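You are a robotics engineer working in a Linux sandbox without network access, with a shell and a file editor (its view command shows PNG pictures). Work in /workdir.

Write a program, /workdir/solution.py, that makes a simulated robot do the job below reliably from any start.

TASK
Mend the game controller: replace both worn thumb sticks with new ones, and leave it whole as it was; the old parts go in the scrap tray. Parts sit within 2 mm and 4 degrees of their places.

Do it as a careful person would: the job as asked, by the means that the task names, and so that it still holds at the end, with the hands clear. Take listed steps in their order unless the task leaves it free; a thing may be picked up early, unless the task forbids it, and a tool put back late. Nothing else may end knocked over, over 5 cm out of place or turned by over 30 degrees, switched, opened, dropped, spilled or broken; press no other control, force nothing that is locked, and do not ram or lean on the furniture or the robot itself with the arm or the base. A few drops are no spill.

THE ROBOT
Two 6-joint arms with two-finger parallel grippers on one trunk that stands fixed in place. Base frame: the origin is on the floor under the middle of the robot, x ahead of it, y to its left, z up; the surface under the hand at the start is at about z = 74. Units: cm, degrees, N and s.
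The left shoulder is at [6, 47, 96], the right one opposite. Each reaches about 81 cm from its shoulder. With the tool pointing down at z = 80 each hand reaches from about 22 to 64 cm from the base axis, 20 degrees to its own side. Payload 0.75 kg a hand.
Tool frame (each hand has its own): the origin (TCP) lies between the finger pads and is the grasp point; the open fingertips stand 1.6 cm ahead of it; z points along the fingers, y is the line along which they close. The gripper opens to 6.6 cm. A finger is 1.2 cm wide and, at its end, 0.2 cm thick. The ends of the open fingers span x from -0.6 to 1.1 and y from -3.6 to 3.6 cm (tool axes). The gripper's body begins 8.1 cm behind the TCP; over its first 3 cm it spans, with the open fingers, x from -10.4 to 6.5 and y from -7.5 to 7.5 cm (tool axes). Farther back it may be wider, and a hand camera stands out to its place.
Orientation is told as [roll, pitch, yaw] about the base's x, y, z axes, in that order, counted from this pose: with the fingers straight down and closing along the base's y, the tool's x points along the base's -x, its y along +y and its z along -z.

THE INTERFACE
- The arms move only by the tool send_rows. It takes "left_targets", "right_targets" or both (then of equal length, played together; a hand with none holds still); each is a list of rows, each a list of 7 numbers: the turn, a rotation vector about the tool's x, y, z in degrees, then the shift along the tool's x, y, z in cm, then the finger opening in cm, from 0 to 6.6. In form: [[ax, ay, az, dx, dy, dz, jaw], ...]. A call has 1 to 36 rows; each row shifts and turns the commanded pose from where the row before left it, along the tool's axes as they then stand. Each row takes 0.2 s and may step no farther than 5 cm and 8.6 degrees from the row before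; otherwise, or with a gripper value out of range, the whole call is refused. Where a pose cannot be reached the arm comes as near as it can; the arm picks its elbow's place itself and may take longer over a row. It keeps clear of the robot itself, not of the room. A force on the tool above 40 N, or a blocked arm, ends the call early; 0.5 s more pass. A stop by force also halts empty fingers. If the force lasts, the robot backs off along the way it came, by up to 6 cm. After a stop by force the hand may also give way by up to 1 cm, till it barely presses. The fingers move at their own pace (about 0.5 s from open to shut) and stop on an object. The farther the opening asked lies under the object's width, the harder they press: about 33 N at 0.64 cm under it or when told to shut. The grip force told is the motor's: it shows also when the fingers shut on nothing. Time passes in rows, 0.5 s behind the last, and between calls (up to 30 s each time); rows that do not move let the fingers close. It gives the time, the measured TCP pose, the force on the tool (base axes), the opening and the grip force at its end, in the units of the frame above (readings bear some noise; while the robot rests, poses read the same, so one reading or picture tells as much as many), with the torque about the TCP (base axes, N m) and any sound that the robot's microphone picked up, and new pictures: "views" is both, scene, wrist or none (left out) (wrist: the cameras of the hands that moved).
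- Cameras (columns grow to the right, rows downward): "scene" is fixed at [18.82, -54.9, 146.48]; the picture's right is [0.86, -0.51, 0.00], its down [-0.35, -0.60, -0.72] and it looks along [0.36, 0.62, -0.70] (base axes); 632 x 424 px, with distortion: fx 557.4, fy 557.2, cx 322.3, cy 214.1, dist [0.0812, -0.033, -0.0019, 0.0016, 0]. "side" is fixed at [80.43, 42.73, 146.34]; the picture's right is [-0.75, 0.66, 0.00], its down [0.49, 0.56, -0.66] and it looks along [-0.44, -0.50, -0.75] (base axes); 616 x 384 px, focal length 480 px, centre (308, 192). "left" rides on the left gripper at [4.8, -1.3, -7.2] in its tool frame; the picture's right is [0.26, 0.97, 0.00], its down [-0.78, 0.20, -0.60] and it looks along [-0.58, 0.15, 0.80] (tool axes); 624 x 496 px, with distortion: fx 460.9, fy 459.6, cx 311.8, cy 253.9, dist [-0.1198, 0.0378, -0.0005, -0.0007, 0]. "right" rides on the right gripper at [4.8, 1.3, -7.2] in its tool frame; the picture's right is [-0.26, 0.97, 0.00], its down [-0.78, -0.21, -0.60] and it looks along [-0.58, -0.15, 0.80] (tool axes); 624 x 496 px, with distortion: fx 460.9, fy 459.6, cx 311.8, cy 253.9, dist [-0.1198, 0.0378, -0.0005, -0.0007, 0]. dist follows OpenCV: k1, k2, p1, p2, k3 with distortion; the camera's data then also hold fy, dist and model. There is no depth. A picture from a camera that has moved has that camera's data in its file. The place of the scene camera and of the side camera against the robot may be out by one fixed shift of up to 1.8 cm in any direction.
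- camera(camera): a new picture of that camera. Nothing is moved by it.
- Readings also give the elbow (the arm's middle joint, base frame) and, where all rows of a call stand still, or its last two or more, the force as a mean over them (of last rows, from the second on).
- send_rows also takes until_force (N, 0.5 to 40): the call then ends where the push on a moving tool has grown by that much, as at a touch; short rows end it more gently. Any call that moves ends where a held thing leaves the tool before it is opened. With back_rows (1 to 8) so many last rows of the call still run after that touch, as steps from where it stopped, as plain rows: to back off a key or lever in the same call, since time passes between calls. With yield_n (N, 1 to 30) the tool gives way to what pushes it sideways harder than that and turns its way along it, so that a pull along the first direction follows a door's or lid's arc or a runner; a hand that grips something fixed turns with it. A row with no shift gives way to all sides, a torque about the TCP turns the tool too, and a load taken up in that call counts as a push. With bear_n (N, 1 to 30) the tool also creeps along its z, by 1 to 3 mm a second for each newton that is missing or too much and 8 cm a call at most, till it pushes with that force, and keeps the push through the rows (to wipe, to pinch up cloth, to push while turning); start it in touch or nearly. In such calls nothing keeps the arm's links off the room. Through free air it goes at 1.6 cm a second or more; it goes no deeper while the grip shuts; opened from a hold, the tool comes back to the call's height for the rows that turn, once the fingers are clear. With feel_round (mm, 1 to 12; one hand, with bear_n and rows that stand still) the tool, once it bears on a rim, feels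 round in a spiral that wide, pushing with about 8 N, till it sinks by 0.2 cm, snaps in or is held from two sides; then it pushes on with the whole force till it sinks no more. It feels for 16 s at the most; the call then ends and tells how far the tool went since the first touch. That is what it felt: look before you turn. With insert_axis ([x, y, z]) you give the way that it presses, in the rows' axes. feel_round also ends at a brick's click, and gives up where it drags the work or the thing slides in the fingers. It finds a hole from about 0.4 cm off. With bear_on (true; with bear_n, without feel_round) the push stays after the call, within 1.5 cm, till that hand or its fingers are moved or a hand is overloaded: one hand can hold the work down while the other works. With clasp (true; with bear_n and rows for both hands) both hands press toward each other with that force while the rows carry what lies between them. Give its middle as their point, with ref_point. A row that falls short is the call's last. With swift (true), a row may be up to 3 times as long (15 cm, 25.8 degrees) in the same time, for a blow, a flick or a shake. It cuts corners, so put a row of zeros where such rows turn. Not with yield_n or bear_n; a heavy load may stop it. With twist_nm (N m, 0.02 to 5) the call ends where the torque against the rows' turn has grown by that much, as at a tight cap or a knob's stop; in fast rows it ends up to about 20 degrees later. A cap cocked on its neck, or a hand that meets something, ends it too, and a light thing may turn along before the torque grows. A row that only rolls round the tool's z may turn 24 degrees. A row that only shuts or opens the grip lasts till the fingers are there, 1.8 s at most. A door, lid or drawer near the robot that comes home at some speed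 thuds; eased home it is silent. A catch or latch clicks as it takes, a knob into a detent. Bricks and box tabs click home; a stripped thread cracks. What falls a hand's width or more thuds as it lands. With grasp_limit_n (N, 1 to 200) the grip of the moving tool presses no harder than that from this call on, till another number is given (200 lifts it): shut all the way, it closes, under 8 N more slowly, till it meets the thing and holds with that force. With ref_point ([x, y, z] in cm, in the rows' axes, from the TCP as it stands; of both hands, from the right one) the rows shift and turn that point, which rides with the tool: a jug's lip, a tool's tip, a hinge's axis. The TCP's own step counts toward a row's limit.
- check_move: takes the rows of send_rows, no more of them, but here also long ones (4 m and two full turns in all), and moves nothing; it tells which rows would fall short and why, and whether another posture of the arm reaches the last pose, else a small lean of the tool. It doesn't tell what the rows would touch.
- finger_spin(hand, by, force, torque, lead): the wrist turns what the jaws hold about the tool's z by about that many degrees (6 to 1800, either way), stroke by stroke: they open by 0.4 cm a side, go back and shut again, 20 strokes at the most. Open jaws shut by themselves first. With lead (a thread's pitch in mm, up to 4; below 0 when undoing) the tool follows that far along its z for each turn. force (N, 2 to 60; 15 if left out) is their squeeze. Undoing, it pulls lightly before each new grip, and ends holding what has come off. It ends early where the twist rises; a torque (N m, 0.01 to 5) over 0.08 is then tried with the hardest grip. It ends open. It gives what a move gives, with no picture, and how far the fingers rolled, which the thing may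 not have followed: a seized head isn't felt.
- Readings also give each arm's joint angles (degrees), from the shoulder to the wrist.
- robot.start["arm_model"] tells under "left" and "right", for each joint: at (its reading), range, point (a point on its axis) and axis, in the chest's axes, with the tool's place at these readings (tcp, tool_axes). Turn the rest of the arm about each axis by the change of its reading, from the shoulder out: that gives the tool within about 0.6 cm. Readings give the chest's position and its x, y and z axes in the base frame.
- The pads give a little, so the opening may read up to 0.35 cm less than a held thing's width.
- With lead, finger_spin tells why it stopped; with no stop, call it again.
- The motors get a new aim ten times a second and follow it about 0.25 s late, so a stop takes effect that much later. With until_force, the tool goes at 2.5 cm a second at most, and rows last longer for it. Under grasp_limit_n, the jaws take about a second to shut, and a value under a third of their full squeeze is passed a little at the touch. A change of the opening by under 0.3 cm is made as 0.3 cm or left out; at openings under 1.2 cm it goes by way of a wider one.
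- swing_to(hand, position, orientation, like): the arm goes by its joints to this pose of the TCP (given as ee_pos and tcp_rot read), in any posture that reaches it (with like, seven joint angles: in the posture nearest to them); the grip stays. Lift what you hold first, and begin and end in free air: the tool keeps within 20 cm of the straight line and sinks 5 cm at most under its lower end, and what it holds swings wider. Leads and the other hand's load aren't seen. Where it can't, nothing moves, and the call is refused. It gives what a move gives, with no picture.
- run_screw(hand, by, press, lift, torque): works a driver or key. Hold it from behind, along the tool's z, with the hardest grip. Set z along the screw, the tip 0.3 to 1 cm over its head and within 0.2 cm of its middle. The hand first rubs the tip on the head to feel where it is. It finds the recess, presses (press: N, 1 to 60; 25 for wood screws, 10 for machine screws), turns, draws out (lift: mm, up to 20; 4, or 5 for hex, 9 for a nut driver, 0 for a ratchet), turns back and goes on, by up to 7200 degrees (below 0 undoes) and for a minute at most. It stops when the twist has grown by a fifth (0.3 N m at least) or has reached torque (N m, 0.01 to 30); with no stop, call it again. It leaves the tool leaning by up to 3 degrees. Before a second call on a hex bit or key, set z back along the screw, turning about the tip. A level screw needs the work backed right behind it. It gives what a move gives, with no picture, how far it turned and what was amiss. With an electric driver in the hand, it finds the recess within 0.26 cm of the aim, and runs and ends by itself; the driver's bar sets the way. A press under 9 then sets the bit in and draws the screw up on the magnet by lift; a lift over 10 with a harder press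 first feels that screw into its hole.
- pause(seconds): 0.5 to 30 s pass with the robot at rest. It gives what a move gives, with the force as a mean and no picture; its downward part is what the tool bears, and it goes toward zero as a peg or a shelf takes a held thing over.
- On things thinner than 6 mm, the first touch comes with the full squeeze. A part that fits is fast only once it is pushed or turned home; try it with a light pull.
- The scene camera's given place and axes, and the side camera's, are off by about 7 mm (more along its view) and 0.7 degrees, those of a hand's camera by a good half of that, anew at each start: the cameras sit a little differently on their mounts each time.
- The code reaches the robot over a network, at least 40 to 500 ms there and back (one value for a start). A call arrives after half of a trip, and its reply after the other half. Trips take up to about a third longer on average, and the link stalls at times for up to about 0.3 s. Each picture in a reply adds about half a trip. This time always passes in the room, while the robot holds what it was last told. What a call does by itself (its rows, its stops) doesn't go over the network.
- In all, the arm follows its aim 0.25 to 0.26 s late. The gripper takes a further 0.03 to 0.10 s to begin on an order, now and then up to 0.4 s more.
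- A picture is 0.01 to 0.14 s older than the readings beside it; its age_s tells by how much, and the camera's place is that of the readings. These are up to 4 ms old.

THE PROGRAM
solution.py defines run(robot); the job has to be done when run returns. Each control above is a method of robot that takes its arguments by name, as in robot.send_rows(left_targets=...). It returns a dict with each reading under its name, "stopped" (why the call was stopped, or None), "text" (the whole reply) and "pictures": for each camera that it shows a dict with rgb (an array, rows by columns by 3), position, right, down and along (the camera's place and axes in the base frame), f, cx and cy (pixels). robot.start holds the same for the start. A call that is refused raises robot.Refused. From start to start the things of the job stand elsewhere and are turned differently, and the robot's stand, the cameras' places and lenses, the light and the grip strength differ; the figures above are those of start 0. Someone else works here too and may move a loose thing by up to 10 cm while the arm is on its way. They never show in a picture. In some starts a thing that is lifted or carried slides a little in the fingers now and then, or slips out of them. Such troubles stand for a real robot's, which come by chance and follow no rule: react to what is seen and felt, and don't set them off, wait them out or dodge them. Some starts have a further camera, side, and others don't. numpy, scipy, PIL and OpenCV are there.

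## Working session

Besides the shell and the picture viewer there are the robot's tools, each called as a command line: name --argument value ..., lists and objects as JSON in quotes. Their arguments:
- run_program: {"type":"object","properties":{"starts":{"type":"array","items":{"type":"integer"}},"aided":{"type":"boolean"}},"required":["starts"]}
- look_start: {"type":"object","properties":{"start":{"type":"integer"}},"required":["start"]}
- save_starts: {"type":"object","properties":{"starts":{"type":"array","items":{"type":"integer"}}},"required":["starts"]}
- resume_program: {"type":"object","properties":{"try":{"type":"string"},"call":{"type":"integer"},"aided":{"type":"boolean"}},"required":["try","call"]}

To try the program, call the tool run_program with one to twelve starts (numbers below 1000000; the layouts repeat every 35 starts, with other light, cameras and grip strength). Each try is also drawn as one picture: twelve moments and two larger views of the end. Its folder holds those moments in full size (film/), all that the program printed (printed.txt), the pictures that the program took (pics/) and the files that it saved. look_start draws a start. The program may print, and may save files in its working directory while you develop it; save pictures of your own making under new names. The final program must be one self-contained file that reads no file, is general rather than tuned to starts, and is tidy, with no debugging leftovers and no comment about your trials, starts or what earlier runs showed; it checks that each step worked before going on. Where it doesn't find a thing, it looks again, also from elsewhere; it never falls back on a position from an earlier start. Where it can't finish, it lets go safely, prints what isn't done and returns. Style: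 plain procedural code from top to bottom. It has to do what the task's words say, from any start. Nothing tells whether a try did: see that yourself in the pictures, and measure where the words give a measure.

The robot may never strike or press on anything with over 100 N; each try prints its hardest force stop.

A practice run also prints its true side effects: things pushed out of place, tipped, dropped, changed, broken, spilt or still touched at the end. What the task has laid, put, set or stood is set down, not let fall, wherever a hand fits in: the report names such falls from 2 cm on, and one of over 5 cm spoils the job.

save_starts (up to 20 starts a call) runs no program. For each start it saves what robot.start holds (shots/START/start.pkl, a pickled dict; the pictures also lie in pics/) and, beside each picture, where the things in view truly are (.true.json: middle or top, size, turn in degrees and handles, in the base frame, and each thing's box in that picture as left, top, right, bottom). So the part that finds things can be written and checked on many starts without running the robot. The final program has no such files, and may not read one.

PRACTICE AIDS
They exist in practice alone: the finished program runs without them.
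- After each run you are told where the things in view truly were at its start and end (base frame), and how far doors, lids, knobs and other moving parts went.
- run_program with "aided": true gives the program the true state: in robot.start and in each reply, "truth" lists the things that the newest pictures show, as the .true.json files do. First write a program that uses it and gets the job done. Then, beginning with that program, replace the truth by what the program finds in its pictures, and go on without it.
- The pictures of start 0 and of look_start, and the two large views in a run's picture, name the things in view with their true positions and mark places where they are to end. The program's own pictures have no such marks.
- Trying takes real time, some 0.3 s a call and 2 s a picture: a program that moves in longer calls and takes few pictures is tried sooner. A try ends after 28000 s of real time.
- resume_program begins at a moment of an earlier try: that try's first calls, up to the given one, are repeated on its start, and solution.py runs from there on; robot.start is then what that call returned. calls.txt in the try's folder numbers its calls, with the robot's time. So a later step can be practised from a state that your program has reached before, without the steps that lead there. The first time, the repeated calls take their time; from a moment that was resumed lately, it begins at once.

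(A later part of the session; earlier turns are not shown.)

```bash
cd /workdir && cp final_v2.py solution.py && wc -l solution.py src/*.py && cat src/a_geo.py src/b_vis.py
```

```text
  1605 solution.py
   162 src/a_geo.py
   153 src/b_vis.py
   103 src/c_parts.py
   156 src/d_mot.py
   162 src/e_look.py
   177 src/f_plan.py
   384 src/g_act.py
   346 src/h_job.py
    76 src/z_dev.py
  3324 total
"""Replace both thumb sticks of the game controller.

The left hand works while the right hand holds the controller by a handle. Every part is
found by fitting its edges in the hand cameras. A hand's pose is that of the point between
its fingertips, with z up along the hand and y along the closing line. Units: cm, degrees, N.
"""
from functools import cache

import cv2
import numpy as np
from numpy.linalg import inv, norm

TABLE = 74.0
HANDS = ("left", "right")
SHOULDER = {"left": np.array([6.0, 47, 96]), "right": np.array([6.0, -47, 96])}
S = {}


class Trouble(Exception):
    """A step could not be done."""


# ---------------------------------------------------------------- geometry

def turn(vector):
    return cv2.Rodrigues(np.radians(np.array(vector, float)))[0]


def rotvec(R):
    return np.degrees(cv2.Rodrigues(R[:3, :3])[0][:, 0])


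def frame(R=np.eye(3), p=(0, 0, 0)):
    T = np.eye(4)
    T[:3, :3], T[:3, 3] = R, p
    return T


def pose(x=0.0, y=0.0, z=0.0, yaw=0.0, pitch=0.0, roll=0.0):
    """A positive pitch leans the z axis toward the pose's own +x."""
    return frame(turn([0, 0, yaw]) @ turn([roll, 0, 0]) @ turn([0, pitch, 0]), (x, y, z))


def carry(T, points):
    return np.asarray(points, float) @ T[:3, :3].T + T[:3, 3]


def gap(A, B):
    """Turn and shift from A to B, in base axes."""
    return np.r_[rotvec(B[:3, :3] @ A[:3, :3].T), B[:3, 3] - A[:3, 3]]


def moved(A, d):
    return frame(turn(d[:3]) @ A[:3, :3], A[:3, 3] + d[3:])


def raised(A, dz):
    return pose(z=dz) @ A


def wrap(angle):
    return (angle + 180) % 360 - 180


def lean_to(v):
    """The level rotation vector that takes the vertical to v."""
    axis = np.array([-v[1], v[0], 0])
    return axis / max(norm(axis), 1e-9) * np.degrees(np.arctan2(norm(axis), v[2]))


def lean_of(T):
    return lean_to(T[:3, 2])


def tilt_of(T):
    return np.degrees(np.arctan2(norm(T[:2, 2]), T[2, 2]))


def toppled(T):
    return tilt_of(T) > 60


def yaw_of(T):
    R = turn(-lean_of(T)) @ T[:3, :3]
    return np.degrees(np.arctan2(R[1, 0], R[0, 0]))


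def level(T, z):
    return pose(T[0, 3], T[1, 3], z, yaw_of(T))


def apart(A, B):
    return norm(A[:2, 3] - B[:2, 3])


def twisted(A, B):
    return abs(wrap(yaw_of(A) - yaw_of(B)))


TIP = frame(np.diag([-1.0, 1, -1]), (0.36, 0, 1.55))


# ---------------------------------------------------------------- reach and room

def posture(hand, G):
    """The arm at a hand pose: the span from shoulder to wrist, the six joint angles, and how
    the hand turns and shifts for one degree of each joint."""
    v = carry(G, (0.36, 0, 21.55)) - SHOULDER[hand]
    span = norm(v)
    up, out = np.array([0, 0, 1.0]), v * (1, 1, 0) / norm(v[:2])
    side = np.array([-out[1], out[0], 0])
    upper, fore = 30.6, 30.0
    rise = np.arccos(min((span ** 2 + upper ** 2 - fore ** 2) / (2 * span * upper), 1)) + np.arcsin(v[2] / span)
    elbow = upper * (np.cos(rise) * out + np.sin(rise) * up)
    forearm = (v - elbow) / norm(v - elbow)
    R = np.array([forearm[2] * out - (forearm @ out) * up, side, forearm]) @ G[:3, :3] @ TIP[:3, :3]
    roll = np.arctan2(R[1, 2], R[0, 2])
    R = turn([0, 0, -np.degrees(roll)]) @ R
    angles = np.degrees([np.arctan2(v[1], v[0]), -rise, rise - np.arcsin(forearm[2]),
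                         roll, np.arctan2(R[0, 2], R[2, 2]), np.arctan2(R[1, 0], R[1, 1])])
    axes = np.array([up, side, side, forearm, turn(forearm * angles[3]) @ side, -G[:3, 2]])
    levers = G[:3, 3] - SHOULDER[hand] - [0 * v, 0 * v, elbow, v, v, v]
    return span, angles, np.c_[axes, np.radians(np.cross(axes, levers))].T


def box(x0, x1, y0, y1, z0, z1):
    return np.array([[x0, y0, z0], [x1, y1, z1]], float)


def finger_boxes(jaw):
    boxes = []
    cuts = (-0.05, 0.4, 0.9, 1.5, 2.2, 3.2, 4.5, 6.5, 9.6)
    for z0, z1 in zip(cuts, cuts[1:]):
        half, inner, outer = min(0.5 + 0.34 * z1, 3), jaw / 2 + 0.09 * min(z0, 5), jaw / 2 + 0.22 + 0.4 * z1
        boxes += [box(-half, half, inner, outer, z0, z1), box(-half, half, -outer, -inner, z0, z1)]
    return boxes


def hand_boxes(jaw):
    return [box(-2.4, 3.1, -7.5, 7.5, 9.6, 12.8), box(-6.2, -2.4, -2.4, 2.4, 7.8, 11.3),
            box(3, 10.8, -2.5, 2.5, 11.5, 16), box(-3, 3.7, -3.3, 3.3, 12.8, 25), *finger_boxes(jaw)]


def box_points(boxes, step=2.0):
    grids = [np.meshgrid(*[np.linspace(a, b, int((b - a) / step) + 2) for a, b in B.T]) for B in boxes]
    return np.concatenate([np.stack(g, -1).reshape(-1, 3) for g in grids])


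@cache
def hand_points(jaw):
    return box_points(hand_boxes(jaw))


def clearance(points, obstacles):
    """Least distance, up to 4, from the points to a list of (pose, box); negative inside."""
    least, points = 4.0, points.T.copy()
    for T, B in obstacles:
        local = T[:3, :3].T @ (points - T[:3, 3:])
        d = np.maximum(B[0, :, None] - local, local - B[1, :, None])
        if d.max(0).min() < least:
            least = min(least, np.min(norm(np.maximum(d, 0), axis=0) + np.minimum(d.max(0), 0)))
    return least


# ---------------------------------------------------------------- edge models
# An edge point is a row: place (3), direction (3), colour weights (3), facing (1). Across
# the edge, from its left to its right seen from above, the weighted log colour rises.
# Facing 1 shows only where that wall faces the camera, -1 only where it does not.

BRIGHTER = np.ones(3) / 3


def outline(x, y, z, length, width, radius, colour, facing=0, step=0.2):
    rows = []
    a, b = length / 2 - radius, width / 2 - radius
    for k, (sx, sy) in enumerate(((1, 1), (-1, 1), (-1, -1), (1, -1))):
        n = round(radius * np.pi / 2 / step)
        for t in (k + (np.arange(n) + 0.5) / max(n, 1)) * np.pi / 2:
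            rows.append([sx * a + radius * np.cos(t), sy * b + radius * np.sin(t), -np.sin(t), np.cos(t)])
        nx, ny = ((0, 1), (-1, 0), (0, -1), (1, 0))[k]
        half = b if nx else a
        n = round(2 * half / step)
        for t in ((np.arange(n) + 0.5) / max(n, 1) * 2 - 1) * half:
            rows.append([nx * length / 2 + abs(ny) * t, ny * width / 2 + abs(nx) * t, -ny, nx])
    return np.array([[x + u, y + v, z, du, dv, 0, *colour, facing] for u, v, du, dv in rows])


def circle(x, y, z, radius, colour, facing=0, step=0.2):
    return outline(x, y, z, 2 * radius, 2 * radius, radius, colour, facing, step)


def segment(a, b, n, colour=BRIGHTER):
    a, b = np.array(a, float), np.array(b, float)
    return np.array([[*(a + t * (b - a)), *((b - a) / norm(b - a)), *colour, 0] for t in (np.arange(n) + 0.5) / n])


def finger_edges(jaw):
    g = jaw / 2
    one = np.r_[segment((-0.4, g, 0), (0.4, g, 0), 10),
                segment((0.545, g + 0.014, 0.15), (1.522, g + 0.282, 3), 24),
                segment((-0.905, g + 1.054, 2), (-0.514, g + 0.246, 0.1), 20)]
    return np.r_[one, one * [1, -1, 1, -1, 1, -1, 1, 1, 1, 1]]


# ---------------------------------------------------------------- pictures

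def camera_pose(picture):
    u, _, v = np.linalg.svd(np.c_[picture["right"], picture["down"], picture["along"]])
    return frame(u @ v, picture["position"])


def project(picture, points):
    z = np.maximum(points[..., 2], 0.3)
    x, y = points[..., 0] / z, points[..., 1] / z
    k1, k2, p1, p2, k3 = picture.get("dist", np.zeros(5))
    r2 = np.minimum(x * x + y * y, 1.5)
    g = 1 + r2 * (k1 + r2 * (k2 + r2 * k3))
    u = x * g + 2 * p1 * x * y + p2 * (r2 + 2 * x * x)
    v = y * g + p1 * (r2 + 2 * y * y) + 2 * p2 * x * y
    return np.stack([picture["f"] * u + picture["cx"], picture.get("fy", picture["f"]) * v + picture["cy"]], -1)


def sample(image, uv):
    uv = uv.astype(np.float32)
    return cv2.remap(image, uv[..., 0], uv[..., 1], cv2.INTER_LINEAR, borderMode=cv2.BORDER_REPLICATE)


def log_image(picture):
    if "log" not in picture:
        picture["log"] = np.log(cv2.GaussianBlur(picture["rgb"].astype(np.float32), (0, 0), 0.8) + 25)
    return picture["log"]


def inside(picture, uv, margin=4):
    height, width = picture["rgb"].shape[:2]
    return np.all((uv > margin) & (uv < [width - 1 - margin, height - 1 - margin]), -1)


def hidden(points, solids):
    """Which points (camera axes) lie behind one of the (pose, box) solids."""
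    result = np.zeros(len(points), bool)
    for T, B in solids:
        eye = inv(T)[:3, 3]
        ray = carry(inv(T), points) - eye
        t = (B[:, None] - eye) / np.where(abs(ray) < 1e-9, 1e-9, ray)
        enter, leave = t.min(0).max(1), t.max(0).min(1)
        result |= (enter < leave) & (enter > 0) & (enter < 0.995) & (leave < 0.999)
    return result


def showing(picture, T, edges, solids):
    """The edge points that the camera can see, the part standing at T in its axes."""
    outward = np.c_[edges[:, 4], -edges[:, 3]]
    faces = np.sum((inv(T)[:2, 3] - edges[:, :2]) * outward, 1)
    points = carry(T, edges[:, :3])
    return (faces * edges[:, 9] >= 0) & inside(picture, project(picture, points)) & ~hidden(points, solids)


def edge_pixels(picture, poses, edges):
    """Pixel and pixel direction of each edge point, for each of the poses."""
    points = np.einsum("kij,nj->kni", poses[:, :3, :3], edges[:, :3]) + poses[:, None, :3, 3]
    uv = project(picture, points)
    along = project(picture, points + 0.01 * np.einsum("kij,nj->kni", poses[:, :3, :3], edges[:, 3:6])) - uv
    return uv, along / (norm(along, axis=2, keepdims=True) + 1e-12)


def edge_scores(picture, poses, edges, blur):
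    """How well the picture's gradients agree with the edges, for each of the poses."""
    image = cv2.GaussianBlur(log_image(picture), (0, 0), blur)
    uv, along = edge_pixels(picture, np.array(poses), edges)
    gx, gy = (np.einsum("knc,nc->kn", sample(cv2.Sobel(image, -1, *d, scale=blur / 8), uv), edges[:, 6:9])
              for d in ((1, 0), (0, 1)))
    across = gy * along[..., 0] - gx * along[..., 1]
    stray = abs(gx * along[..., 0] + gy * along[..., 1])
    return np.mean(np.clip((across - stray) / 0.1, -0.3, 1) * inside(picture, uv), 1)


def nearest_edges(picture, T, edges, radius):
    """Search across each edge point. Gives the pixel found, the normal and whether it was found."""
    uv, along = (a[0] for a in edge_pixels(picture, T[None], edges))
    normal = np.c_[-along[:, 1], along[:, 0]]
    s = np.arange(-radius - 2, radius + 3.0)
    line = uv[:, None] + s[None, :, None] * normal[:, None]
    profile = sum(np.einsum("nsc,nc->ns", sample(log_image(picture), line + o * along[:, None]), edges[:, 6:9])
                  for o in (-1.2, 0, 1.2)) / 3
    slope = (profile[:, 2:] - profile[:, :-2]) / 2
    before, middle, after = slope[:, :-2], slope[:, 1:-1], slope[:, 2:]
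    peak = (middle >= before) & (middle > after) & (middle > 0.02)
    worth = peak * np.sqrt(abs(middle)) * np.exp(-0.5 * (s[2:-2] / radius) ** 2)
    best = np.arange(len(edges)), worth.argmax(1)
    bend = np.minimum(before[best] - 2 * middle[best] + after[best], -1e-9)
    offset = s[2:-2][best[1]] + np.clip(0.5 * (before[best] - after[best]) / bend, -1, 1)
    return uv + offset[:, None] * normal, normal, worth.max(1) > 0


def fit(picture, T, edges, solids=(), own=(), radii=(10, 6, 4, 3), spread=(8, 8, 8, 3, 3, 3)):
    """Refine a part's pose in camera axes. Gives the pose, the points that fit and the points in view."""
    start, prior, good, count = T, np.diag(1 / np.array(spread, float) ** 2), 0, 0
    steps = [frame(turn(d[:3]), d[3:]) for d in 1e-4 * np.eye(6)]
    for radius in radii:
        seen = edges[showing(picture, T, edges, [*solids, *((T, B) for B in own)])]
        count = len(seen)
        if count < 8:
            return T, 0, count
        pixel, normal, found = nearest_edges(picture, T, seen, radius)
        for scale in np.maximum(radius / np.arange(1, 5), 0.6):
            miss = [np.sum((project(picture, carry(T @ D, seen[:, :3])) - pixel) * normal, 1)
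                    for D in (np.eye(4), *steps)]
            J = (np.array(miss[1:]) - miss[0]).T / 1e-4
            weight = found / (1 + (miss[0] / scale) ** 2) ** 2
            pull = prior @ gap(np.eye(4), inv(start) @ T)
            d = -np.linalg.solve(J.T @ (J * weight[:, None]) + prior, J.T @ (weight * miss[0]) + pull)
            T = T @ frame(turn(d[:3]), d[3:])
        good = int(np.sum(found & (abs(miss[0]) < 1.2)))
    return T, good, count
```

```bash
cd /workdir && cat src/c_parts.py src/d_mot.py src/e_look.py
```

```text
# ---------------------------------------------------------------- the parts
# Each part's origin is the middle of its underside. The controller's is under the middle of
# its faceplate, with x toward the four buttons and y away from the handles.

SEAT = {"controller": pose(), "plate": pose(z=1.4), "retainer": pose(0, -0.3, 1.33),
        "worn 1": pose(2.3, -0.3, 1.42), "worn 2": pose(-2.3, -0.3, 1.42),
        "new 1": pose(2.3, -0.3, 1.42), "new 2": pose(-2.3, -0.3, 1.42)}
WORN, NEW = ("worn 1", "worn 2"), ("new 1", "new 2")
STICKS = WORN + NEW
DIAMOND = ((0.8, 0), (-0.8, 0), (0, 0.8), (0, -0.8))

# The heights and radii of a stick's dome and cap.
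DOME = ((0.45, 0.8), (0.8, 0.85), (1.15, 0.72), (1.45, 0.35))
CAP = ((2.07, 0.92), (2.39, 0.92))


def plate_edges(z):
    cross = np.r_[outline(-5.295, 0.2, z + 0.1, 2, 0.69, 0.1, BRIGHTER), outline(-5.295, 0.2, z + 0.1, 0.69, 2, 0.1, BRIGHTER)]
    return np.concatenate([
        outline(0, 0, z, 14, 5.42, 1.625, (0, 0, -1)),
        cross[abs(cross[:, :2] - (-5.295, 0.2)).max(1) > 0.45],
        *(circle(x, -0.295, z, 1.135, BRIGHTER) for x in (-2.3, 2.3)),
        *(circle(5.28 + x, 0.19 + y, z + 0.12, 0.39, BRIGHTER) for x, y in DIAMOND),
        *(outline(x, 1.673, z + 0.05, 0.78, 0.327, 0.16, BRIGHTER) for x in (-0.8, 0.8))])


def board_edges():
    return np.concatenate([
        outline(0, 0, 1.373, 13.46, 4.89, 1.35, (0.6, -1, 0.4)),
        outline(0, 1.688, 1.374, 0.99, 0.99, 0.02, (-0.6, 1, -0.4)),
        *(circle(end + x, 0.197 + y, 1.3, 0.315, (-1, 0, 0), step=0.15) for end in (-5.29, 5.29) for x, y in DIAMOND)])


def retainer_edges():
    return np.concatenate([
        outline(0, 0, 0.8, 8.37, 3.735, 0.245, (-1, 0, 0.4)),
        *(outline(x, 0, 0.8, 1.99, 1.99, 0.3, (1, 0, -0.3)) for x in (-2.3, 2.3))])


def stick_edges(base, cap):
    wall = (0, 0, -1)
    return np.concatenate([
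        outline(0, 0, 0.5, 2.61, 2.41, 0.22, base, -1, 0.1), outline(0, 0, 0.5, 2.61, 2.41, 0.22, wall, 1, 0.1),
        outline(0, 0, 0, 2.61, 2.41, 0.22, base, 1, 0.1),
        circle(0, 0, 2.39, 0.92, cap, -1, 0.1), circle(0, 0, 2.07, 0.92, wall, 1, 0.1)])


def silhouette(eye, base, cap):
    """The outlines of a toppled stick's base, dome and cap, as seen from the eye."""
    across = turn(lean_to(eye - (0, 0, 1)))[:, :2]
    pieces = [np.concatenate([outline(0, 0, z, 2.5, 2.5, 0.15, base, step=0.1) for z in (0, 0.5)]),
              np.concatenate([circle(0, 0, z, radius, BRIGHTER, step=0.1) for z, radius in DOME]),
              np.concatenate([circle(0, 0, z, radius, cap, step=0.1) for z, radius in CAP])]
    flat = [np.float32(piece[:, :3] @ across) for piece in pieces]
    hulls = [cv2.convexHull(points, returnPoints=False)[:, 0] for points in flat]
    rows = np.concatenate([segment(a[:3], b[:3], int(norm((b - a)[:3] @ across) / 0.15) + 1, a[6:9])
                           for piece, hull in zip(pieces, hulls) for a, b in zip(piece[hull], piece[np.roll(hull, -1)])])
    return rows[[all(cv2.pointPolygonTest(points[hull], p, True) < 0.02 for points, hull in zip(flat, hulls))
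                 for p in rows[:, :3] @ across]]


def cap_edges(top, wall=-BRIGHTER):
    return np.concatenate([np.r_[circle(x, -0.3, 3.79, 0.92, top, -1, 0.1), circle(x, -0.3, 3.47, 0.92, wall, 1, 0.1)]
                           for x in (-2.3, 2.3)])


def tray_edges():
    return np.r_[outline(0, 0, 2.8, 13, 13, 1, (-1, 1, 0), -1), outline(0, 0, 0, 13, 13, 1, (-1, 1, 0), 1)]


def kind_of(name):
    return name.split()[0]


# The colour weights round a stick's base and round its cap.
STICK_COLOURS = {"new": ((0.5, 0.5, -1), (0.5, 0.5, -1)), "worn": ((1, 0, -1), (1, -2, 0)), "worn on board": ((-1, 1, 0), (-1, 0, 0))}
EDGES = {"controller": plate_edges(2.5), "board": board_edges(), "plate": plate_edges(1.1), "retainer": retainer_edges(),
         "tray": tray_edges(), "caps on plate": cap_edges((-1.5, 0, 1.5)), "caps on retainer": cap_edges((1, 0, -1)),
         "new caps": cap_edges((1, 0, -1), (1, 0, -1)), **{kind: stick_edges(*colours) for kind, colours in STICK_COLOURS.items()}}
LARGE = ("controller", "plate", "board", "tray")
KNOB = [box(-0.9, 0.9, -0.6, 0.6, 2.1, 2.39), box(-0.6, 0.6, -0.9, 0.9, 2.1, 2.39), box(-0.7, 0.7, -0.7, 0.7, 0.55, 1.3)]
STICK = [box(-1.3, 1.3, -1.2, 1.2, 0, 0.5), *KNOB]
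SOLID = {"plate": [box(-7, 7, -2.7, 2.7, 0, 1.1)], "retainer": [box(-4.2, 4.2, -1.9, 1.9, 0, 0.8)], "new": STICK, "worn": STICK,
         "controller": [box(-7, 7, -2.7, 3.1, 0, 1.8), box(-7.4, -3.6, -7.9, -2.7, 0, 2.2), box(3.6, 7.4, -7.9, -2.7, 0, 2.2)],
         "tray": [box(-6.5, 6.5, -6.5, 6.5, -1, 0), box(-6.5, -6.1, -6.5, 6.5, 0, 2.8), box(6.1, 6.5, -6.5, 6.5, 0, 2.8),
                  box(-6.5, 6.5, -6.5, -6.1, 0, 2.8), box(-6.5, 6.5, 6.1, 6.5, 0, 2.8)]}

# The fingertips' height on a part, the opening to come with, and the opening once it is gripped.
# The bridge is the web between the two openings of the plate or the retainer.
GRIP = {"controller": (0.6, 6.6, 5.37), "plate": (0.5, 6.6, 5.32), "retainer": (0.35, 5.0, 3.61),
        "new": (0.95, 4.4, 1.69), "worn": (0.95, 4.4, 1.69), "plate bridge": (0.65, 4.2, 2.28), "retainer bridge": (0.4, 4.2, 2.45)}
HOLD = pose(5.7, -5, 1.0, 105, -40, 10)

# How far a part rises from its seat before it meets the sticks' caps, and its room round them.
GATE = {"plate": (0.97, 0.11), "retainer": (1.33, 0.06)}

# How a part stands out from the mat: colour weights, the height of that colour, its least and
# greatest extent, and the turns that its outline leaves open.
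PATCH = {"controller": ((0, 0, 1), 2.5, (4.5, 12), (7, 16), (0, 180)), "plate": ((0, 0, 1), 1.1, (4.5, 12), (7, 16), (0, 180)),
         "retainer": ((0.5, 0, -0.5), 0.8, (3, 7), (5, 10), (0,)), "tray": ((0.5, -0.5, 0), 2, (11, 11), (16, 16), (0,)),
         "new": ((0, -0.7, 0.7), 1, (1.6, 1.6), (3.8, 5), (0, 90)), "worn": ((-0.6, 0, 0), 0.5, (1.8, 2), (3.8, 5), (0, 90))}


# ---------------------------------------------------------------- moving
# A joint rests off its aim by a steady sag, and sticks until the aim has crossed its play. Each
# row's aim leads by both, so that the hand moves straight. Both are learnt from the readings.

PLAY = np.array([0.22, 0.8, 0.42, 0.25, 0.2, 0.25])
STIFFNESS = np.array([430.0, 430, 430, 110, 110, 110])


def note(reply):
    S["reply"] = reply
    for hand in HANDS:
        roll, pitch, yaw = (turn(v) for v in np.diag(reply[hand + "_tcp_rot"]))
        S[hand]["read"] = frame(yaw @ pitch @ roll @ TIP[:3, :3], reply[hand + "_ee_pos"]) @ TIP


def listen(reply):
    """What the microphone picked up. Each snap is a part that has caught, each pop one that has come loose."""
    heard = "".join(line for line in reply["text"].splitlines() if "heard" in line)
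    S["caught"] += heard.count("snap") - heard.count("pop")
    return heard


def read(hand):
    return S[hand]["read"]


def where(hand, G=None):
    """The hand's pose, corrected by the tilt that its camera has shown."""
    G = read(hand) if G is None else G
    return frame(S[hand]["tilt"] @ G[:3, :3], G[:3, 3])


def opening(hand):
    return S["reply"][hand + "_gripper_width"]


def push(hand):
    return S["reply"][hand + "_contact_force"][2]


def between(hand, A, B, step):
    """Poses from A to B, turning the way round that keeps the wrist off its stop."""
    first, last = (turn([0, 0, -yaw_of(T)]) @ lean_of(T) for T in (A, B))
    paths = []
    for extra in (0, -360, 360):
        yaw = wrap(yaw_of(B) - yaw_of(A)) + extra
        n = int(max(norm(B[:3, 3] - A[:3, 3]) / step, (abs(yaw) + norm(last - first)) / 6)) + 1
        paths.append([frame(turn([0, 0, yaw_of(A) + t * yaw]) @ turn(first + t * (last - first)),
                            A[:3, 3] + t * (B[:3, 3] - A[:3, 3])) for t in np.arange(1, n + 1) / n])
        spins = [posture(hand, G)[1][5] for G in [A, *paths[-1]]]
        if abs(np.diff(spins)).max() < 270:
            return paths[-1]
    return paths[0]


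def send(hand, aims, **options):
    """Play rows through the aims. Gives what was heard."""
    arm, rows, heard = S[hand], [], ""
    for aim in aims:
        d = gap(arm["aim"], aim)
        n = int(max(norm(d[:3]) / 8, norm(d[3:]) / 4)) + 1
        for k in range(n):
            after = moved(arm["aim"], d / n)
            row = TIP @ inv(arm["aim"]) @ after @ inv(TIP)
            rows.append([*map(float, rotvec(row)), *map(float, row[:3, 3]), arm["jaw"]])
            arm["aim"] = after
    for k in range(0, len(rows), 36):
        reply = S["robot"].send_rows(**{hand + "_targets": rows[k:k + 36]}, **options)
        note(reply)
        heard += listen(reply)
        trace(hand, reply)  #DEV
        if "feel_round" not in options and (reply["stopped"] or "out of reach" in reply["text"]):
            for h in HANDS if reply["stopped"] else [hand]:
                S[h]["aim"] = read(h)
            return heard + " stopped"
    return heard


def bend(hand, G, force):
    """How far the aim must lead the hand for it to push down with this force."""
    twists = posture(hand, G)[2]
    return twists @ (np.degrees(twists[5]) * -force / STIFFNESS)


def move(hand, *path, step=2.5, touching=False, flowing=False):
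    """Take the hand along a path of poses, halting at each unless it is flowing. Gives what was heard."""
    arm = S[hand]
    G = read(hand)
    angles, side, aims = posture(hand, G)[1], arm["side"], []
    for target in path:
        for G in between(hand, G, frame(arm["tilt"].T @ target[:3, :3], target[:3, 3]), step):
            before = angles
            _, angles, twists = posture(hand, G)
            side = np.clip(side + wrap(angles - before) / 0.08, -1, 1)
            aims.append(moved(G, twists @ (arm["sag"] + arm["play"] * side)))
        if not flowing or target is path[-1]:
            aims.append(aims[-1])
    heard = send(hand, aims)
    arm["side"], arm["miss"] = side, np.zeros(6)
    if not touching and "stopped" not in heard:
        lead = arm["sag"] + arm["play"] * side
        if arm.pop("lost", False) or norm(G[:3, 3] - read(hand)[:3, 3]) > 0.9:
            arm["aim"] = moved(read(hand), twists @ lead)
        error = wrap(posture(hand, arm["aim"])[1] - posture(hand, read(hand))[1]) - lead
        error = np.clip(error, -1, 1) * (abs(side) == 1)
        arm["sag"] = np.clip(arm["sag"] + 0.4 * error, -2.5, 2.5)
        arm["play"] = np.clip(arm["play"] + 0.15 * error * side, 0.3 * PLAY, 1.8 * PLAY)
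    report(hand, path[-1], heard)  #DEV
    return heard


def approach(hand, G, stroke):
    """Come to G from below (stroke > 0) or above. Every joint ends sliding the same way each
    time, so the end place repeats to half a millimetre, and its miss is led the next time."""
    arm = S[hand]
    goal = frame(arm["tilt"].T @ G[:3, :3], G[:3, 3])
    twists = posture(hand, goal)[2]
    back = np.linalg.lstsq(twists, [0, 0, 0, 0, 0, stroke], rcond=0.02)[0]
    arm["side"] = np.where(back < -0.05, -1, 1)
    back, play = arm["side"] * np.maximum(abs(back), 0.4), arm["side"] * arm["play"]
    leads = [-back - play] * 3 + [play - back * t for t in (1, 0.75, 0.5, 0.25, 0, 0)]
    heard = send(hand, [moved(goal, arm["miss"] + twists @ (arm["sag"] + lead)) for lead in leads])
    arm["miss"] = arm["miss"] + [0.2, 0.2, 0.4, 0.5, 0.5, 0.5] * np.clip(gap(where(hand), G), -0.5, 0.5)
    report(hand, G, heard)  #DEV
    return heard


def slide(hand, dz):
    """Go on up or down from the present aim."""
    n = int(abs(dz) / 0.4) + 1
    return send(hand, [raised(S[hand]["aim"], dz * min(k / n, 1)) for k in range(1, n + 2)])


def shove(hand, force):
    """Add to the hand's downward push."""
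    A, d = S[hand]["aim"], bend(hand, read(hand), force)
    return send(hand, [moved(A, d * k / 3) for k in (1, 2, 3, 3)])


def feel(force, width):
    """The left hand bears on its part and feels round for the opening. That moves its aim, and may
    end the other hand's push, so the aims are then reckoned anew from the readings."""
    axis = -TIP[:3, :3] @ where("left")[2, :3]
    before = push("right")
    heard = send("left", [S["left"]["aim"]] * 4, bear_n=force, feel_round=width, insert_axis=axis.tolist())
    for hand in HANDS if push("right") < before - 8 else ["left"]:
        G = read(hand)
        S[hand].update(aim=moved(G, posture(hand, G)[2] @ S[hand]["sag"] + bend(hand, G, push(hand))), lost=True)
    return heard


def set_jaw(hand, jaw, **options):
    S[hand]["jaw"] = jaw
    return send(hand, [S[hand]["aim"]] * 3, **options)


# ---------------------------------------------------------------- looking

CELL = 0.25
GRID = np.stack(np.meshgrid(np.arange(14, 84, CELL), np.arange(-44, 52, CELL), TABLE, indexing="ij"), -1)[:, :, 0]


def take_picture(hand):
    reply = S["robot"].camera(camera=hand)
    listen(reply)
    S["truth"] = reply  #DEV
    if "heard" in reply["text"]: say("HEARD AT PICTURE", reply["text"])  #DEV
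    return dict(reply["pictures"][hand], hand=hand, read=read(hand), jaw=opening(hand))


def eye_of(picture):
    return where(picture["hand"], picture["read"]) @ S[picture["hand"]]["eye"]


def fingers_in(picture):
    return [(inv(S[picture["hand"]]["eye"]), B) for B in finger_boxes(picture["jaw"])]


def find_fingers(picture):
    """Measure where a hand's camera truly sits, from the fingers in its picture."""
    T, edges = inv(camera_pose(picture)) @ picture["read"], finger_edges(picture["jaw"])
    grid = np.arange(-1.2, 1.21, 0.15)
    poses = [T @ frame(p=(x, y, z)) for x in grid for y in grid for z in grid]
    T = poses[edge_scores(picture, poses, edges[::3], 3.5).argmax()]
    T, good, count = fit(picture, T, edges, radii=(10, 6, 3, 3), spread=(0.17, 0.17, 0.17, 1, 1, 1))
    say("FINGERS", good, count, inv(T)[:3, 3])  #DEV
    return inv(T), good / max(count, 1)


def patch_of(picture, T):
    """The picture's log brightness on a square of 2 cm round the origin of T."""
    x, y = np.mgrid[-1:1:60j, -1:1:60j]
    points = carry(inv(eye_of(picture)) @ T, np.stack([x, y, 0 * x], -1))
    return sample(log_image(picture), project(picture, points)).mean(2)


def is_blue(picture, T):
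    """Whether the stick at T, in camera axes, has a new one's colour."""
    points = carry(T, [[(0, 0, 2.3), *((x, y, 0.3) for x in (-0.9, 0.9) for y in (-0.9, 0.9))]])
    return np.max(sample(log_image(picture), project(picture, points)) @ (-1, 0, 1)) > 0.35


def match(picture, kind, guess, reach, twist, others, spread):
    """Fit a part within reach and twist of the guess. Gives a score up to 1, the points that fit, and the pose."""
    to_eye = inv(eye_of(picture))
    T, edges, own = to_eye @ guess, EDGES[kind], KNOB if kind in STICK_COLOURS else ()
    if own and toppled(guess):
        edges, own, spread = silhouette(inv(T)[:3, 3], *STICK_COLOURS[kind]), (), (3, 3, 3, 3, 3, 1)
    solids = fingers_in(picture) + [(to_eye @ G, B) for other, G in others for B in SOLID[other]]
    seen = edges[showing(picture, T, edges, [*solids * (reach < 5), *((T, B) for B in own)])]
    if reach and len(seen) >= 30:
        grid = np.linspace(-reach, reach, 2 * int(reach / 0.2) + 1)
        places = np.stack(np.meshgrid(grid, grid, 0), -1).reshape(-1, 3) + guess[:3, 3]
        for other, G in others:
            places = places[(norm(places[:, :2] - G[:2, 3], axis=1) > 2.2) | (other != kind_of(kind))]
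        poses = np.repeat([[frame(turn([0, 0, a]) @ guess[:3, :3]) for a in np.arange(-twist, twist + 1, 4)]], len(places), 0)
        poses[:, :, :3, 3] = places[:, None]
        poses = to_eye @ poses.reshape(-1, 4, 4)
        T = poses[edge_scores(picture, poses, seen[::len(seen) // 80 + 1], 3).argmax()]
    fits = [fit(picture, T, edges, solids, own, spread=spread)]
    while kind in LARGE and len(fits) < 3 and fits[-1][1] < 0.8 * fits[-1][2]:
        fits.append(fit(picture, fits[-1][0], edges, solids, own, (16, 12, 8, 5, 3), spread))
    T, good, count = max(fits, key=lambda f: f[1] / max(f[2], 50))
    shown(picture, kind, edges, T, solids, own, fits, reach)  #DEV
    wrong_colour = kind in STICK_COLOURS and is_blue(picture, T) != (kind == "new")
    T = eye_of(picture) @ T
    wrong_side = tilt_of(T) > 140 and patch_of(picture, T).std() > 0.1
    return 0 if wrong_colour or wrong_side else good / max(count, 50), good, T


def best_match(picture, kind, guesses, *search):
    kinds = ("worn", "worn on board") if kind == "worn" and "plate" not in S["fitted"] else (kind,)
    return max((match(picture, kind, guess, *search) for kind in kinds for guess in guesses), key=lambda m: m[0])


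def locate(picture, kind, guess, reach=0.0, twist=0, turns=(0,), others=(), askew=0, strict=False):
    """Find a part near the guess, or one of its turns. others are the (kind, pose) that may hide it, askew is how
    far from level it may be. The controller and the tray, lying level, also show the hand's true tilt."""
    lean = askew or (4 if kind in LARGE else 0.5)
    spread = (0.1, 0.1, 2, 1, 1, 0.03) if "caps" in kind else (lean, lean, 8, 3, 3, 1)
    score, good, T = best_match(picture, kind, [guess @ pose(yaw=a) for a in turns], reach, twist, others, spread)
    if score < 0.55 or strict and (score < 0.75 or good < 100 or abs(T[2, 3] - TABLE) > 3.5):
        return None
    arm, before = S[picture["hand"]], inv(eye_of(picture)) @ T
    telling = good > 140 and not askew and (kind in ("controller", "board") or kind == "tray" and score > 0.94)
    if telling and min(tilt_of(T), tilt_of(turn(-lean_of(T)) @ arm["tilt"])) < 8:
        arm["tilt"] = turn(-lean_of(T) * min(1, 22 / norm(before[:3, 3]))) @ arm["tilt"]
    return eye_of(picture) @ before


def fallen_parts(picture, kind, x, y, yaw, others):
    """A list of the part that has fallen near x, y, however it has come to lie. It is empty if none is there."""
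    if kind in STICK_COLOURS:
        attitudes = [pose(z=z, yaw=a) for z in (0, 2) for a in range(0, 90, 15)]
        attitudes += [pose(z=2, yaw=a, pitch=25) @ pose(yaw=b) for a in range(0, 360, 60) for b in (0, 30, 60)]
        attitudes += [pose(z=1.8, yaw=a, pitch=100) for a in range(0, 360, 15)]
        attitudes += [pose(z=z, yaw=a, pitch=180) for z in (2.4, 3.8) for a in range(40, 130, 15)]
    else:
        lies = ((0, 0, 0), (2.5, 0, 0), (1.5, 14, 0), (1.5, -14, 0), (1, 0, 24), (1, 0, -24))
        attitudes = [pose(0, 0, z, yaw + a, pitch, roll) for z, pitch, roll in lies for a in range(-48, 49, 8)]
    score, _, T = best_match(picture, kind, pose(x, y, TABLE) @ attitudes, 7, 0, others, (15, 15, 15, 3, 3, 1))
    say("   FALLEN", kind, "%.2f" % score, show(T)); truth(kind[:3], "face", r=S["truth"]); keep(picture, kind, x, y, yaw, others)  #DEV
    return [T] if score > 0.7 and T[0, 3] < S["far"][cells(T[None, :3, 3])[1]] else []


def look(picture, kind, guess, reach=0.4, twist=0, **options):
    """Find a part near the guess, searching wider if need be. Gives None if it is not there."""
    T = locate(picture, kind, guess, reach, twist, **options)
    for dz in (0, 0.7, -0.7):
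        if T is None:
            T = locate(picture, kind, raised(guess, dz), reach + 1.4, twist + 8, **options)
    return T


def laid_flat(picture, z):
    """The picture on the grid at height z: its log colour against the mat's, where it shows the mat,
    and where the blue mat beside it. The mat is the warmest wide patch that this camera has seen."""
    uv = project(picture, carry(inv(eye_of(picture)), GRID + (0, 0, z)))
    colour, visible = sample(log_image(picture), uv), inside(picture, uv)
    red, blue = colour[..., 0] - colour[..., 1], colour[..., 2] - colour[..., 1]
    plain, arm = visible & (abs(red + blue) < 0.15) & (colour[..., 1] > 4.5), S[picture["hand"]]
    counts, warmths = np.histogram((red - blue)[plain], np.arange(0, 0.62, 0.02))
    peaks = (counts > 600) & (counts >= np.roll(counts, 1)) & (counts >= np.roll(counts, -1))
    arm["warmth"] = np.max(warmths[:-1][peaks] + 0.01, initial=arm.get("warmth", 0.12))
    brown = plain & (abs(red - blue - arm["warmth"]) < 0.08)
    if brown.sum() < 200:
        return 0 * colour, brown, brown
    colour = (colour - np.median(colour[brown], axis=0)) * visible[..., None]
    lit = colour[..., 1] > -0.55
    return colour, brown & lit & (np.ptp(colour, axis=2) < 0.07), lit & (colour[..., 2] - colour[..., 0] > 0.7)


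def sightings(picture, kind):
    """All parts of a kind that the picture shows lying on the table."""
    weights, z, least, most, turns = PATCH[kind]
    colour, mat, blue_mat = laid_flat(picture, z)
    ground, tried, found = mat | blue_mat, [], []
    for threshold in np.arange(0.1, 0.6, 0.06):
        mask = (colour @ weights > threshold).astype(np.uint8)
        for contour in cv2.findContours(mask, cv2.RETR_LIST, cv2.CHAIN_APPROX_SIMPLE)[0]:
            middle, sides, angle = cv2.minAreaRect(contour[:, :, ::-1].copy())
            size = np.sort(sides) * CELL
            guess = pose(*GRID[0, 0, :2] + np.array(middle) * CELL, TABLE, angle + 90 * (sides[0] < sides[1]))
            if np.any(size < least) or np.any(size > most) or any(apart(guess, T) < 1 for T in tried):
                continue
            tried.append(guess)
            ring = carry(guess, outline(0, 0, 0, *size[::-1] + 3, 1, BRIGHTER)[:, :3])
            if ground[cells(ring)].mean() > 0.3:
                T = locate(picture, kind, guess, 0.8, 44 if 90 in turns else 4, turns, strict=True)
                if T is not None and all(apart(T, other) > 2 for other in found):
                    found.append(T)
    return found


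def cells(points):
    return tuple(np.clip(np.round((points[:, :2] - GRID[0, 0, :2]) / CELL), 0, np.array(GRID.shape[:2]) - 1).astype(int).T)
```

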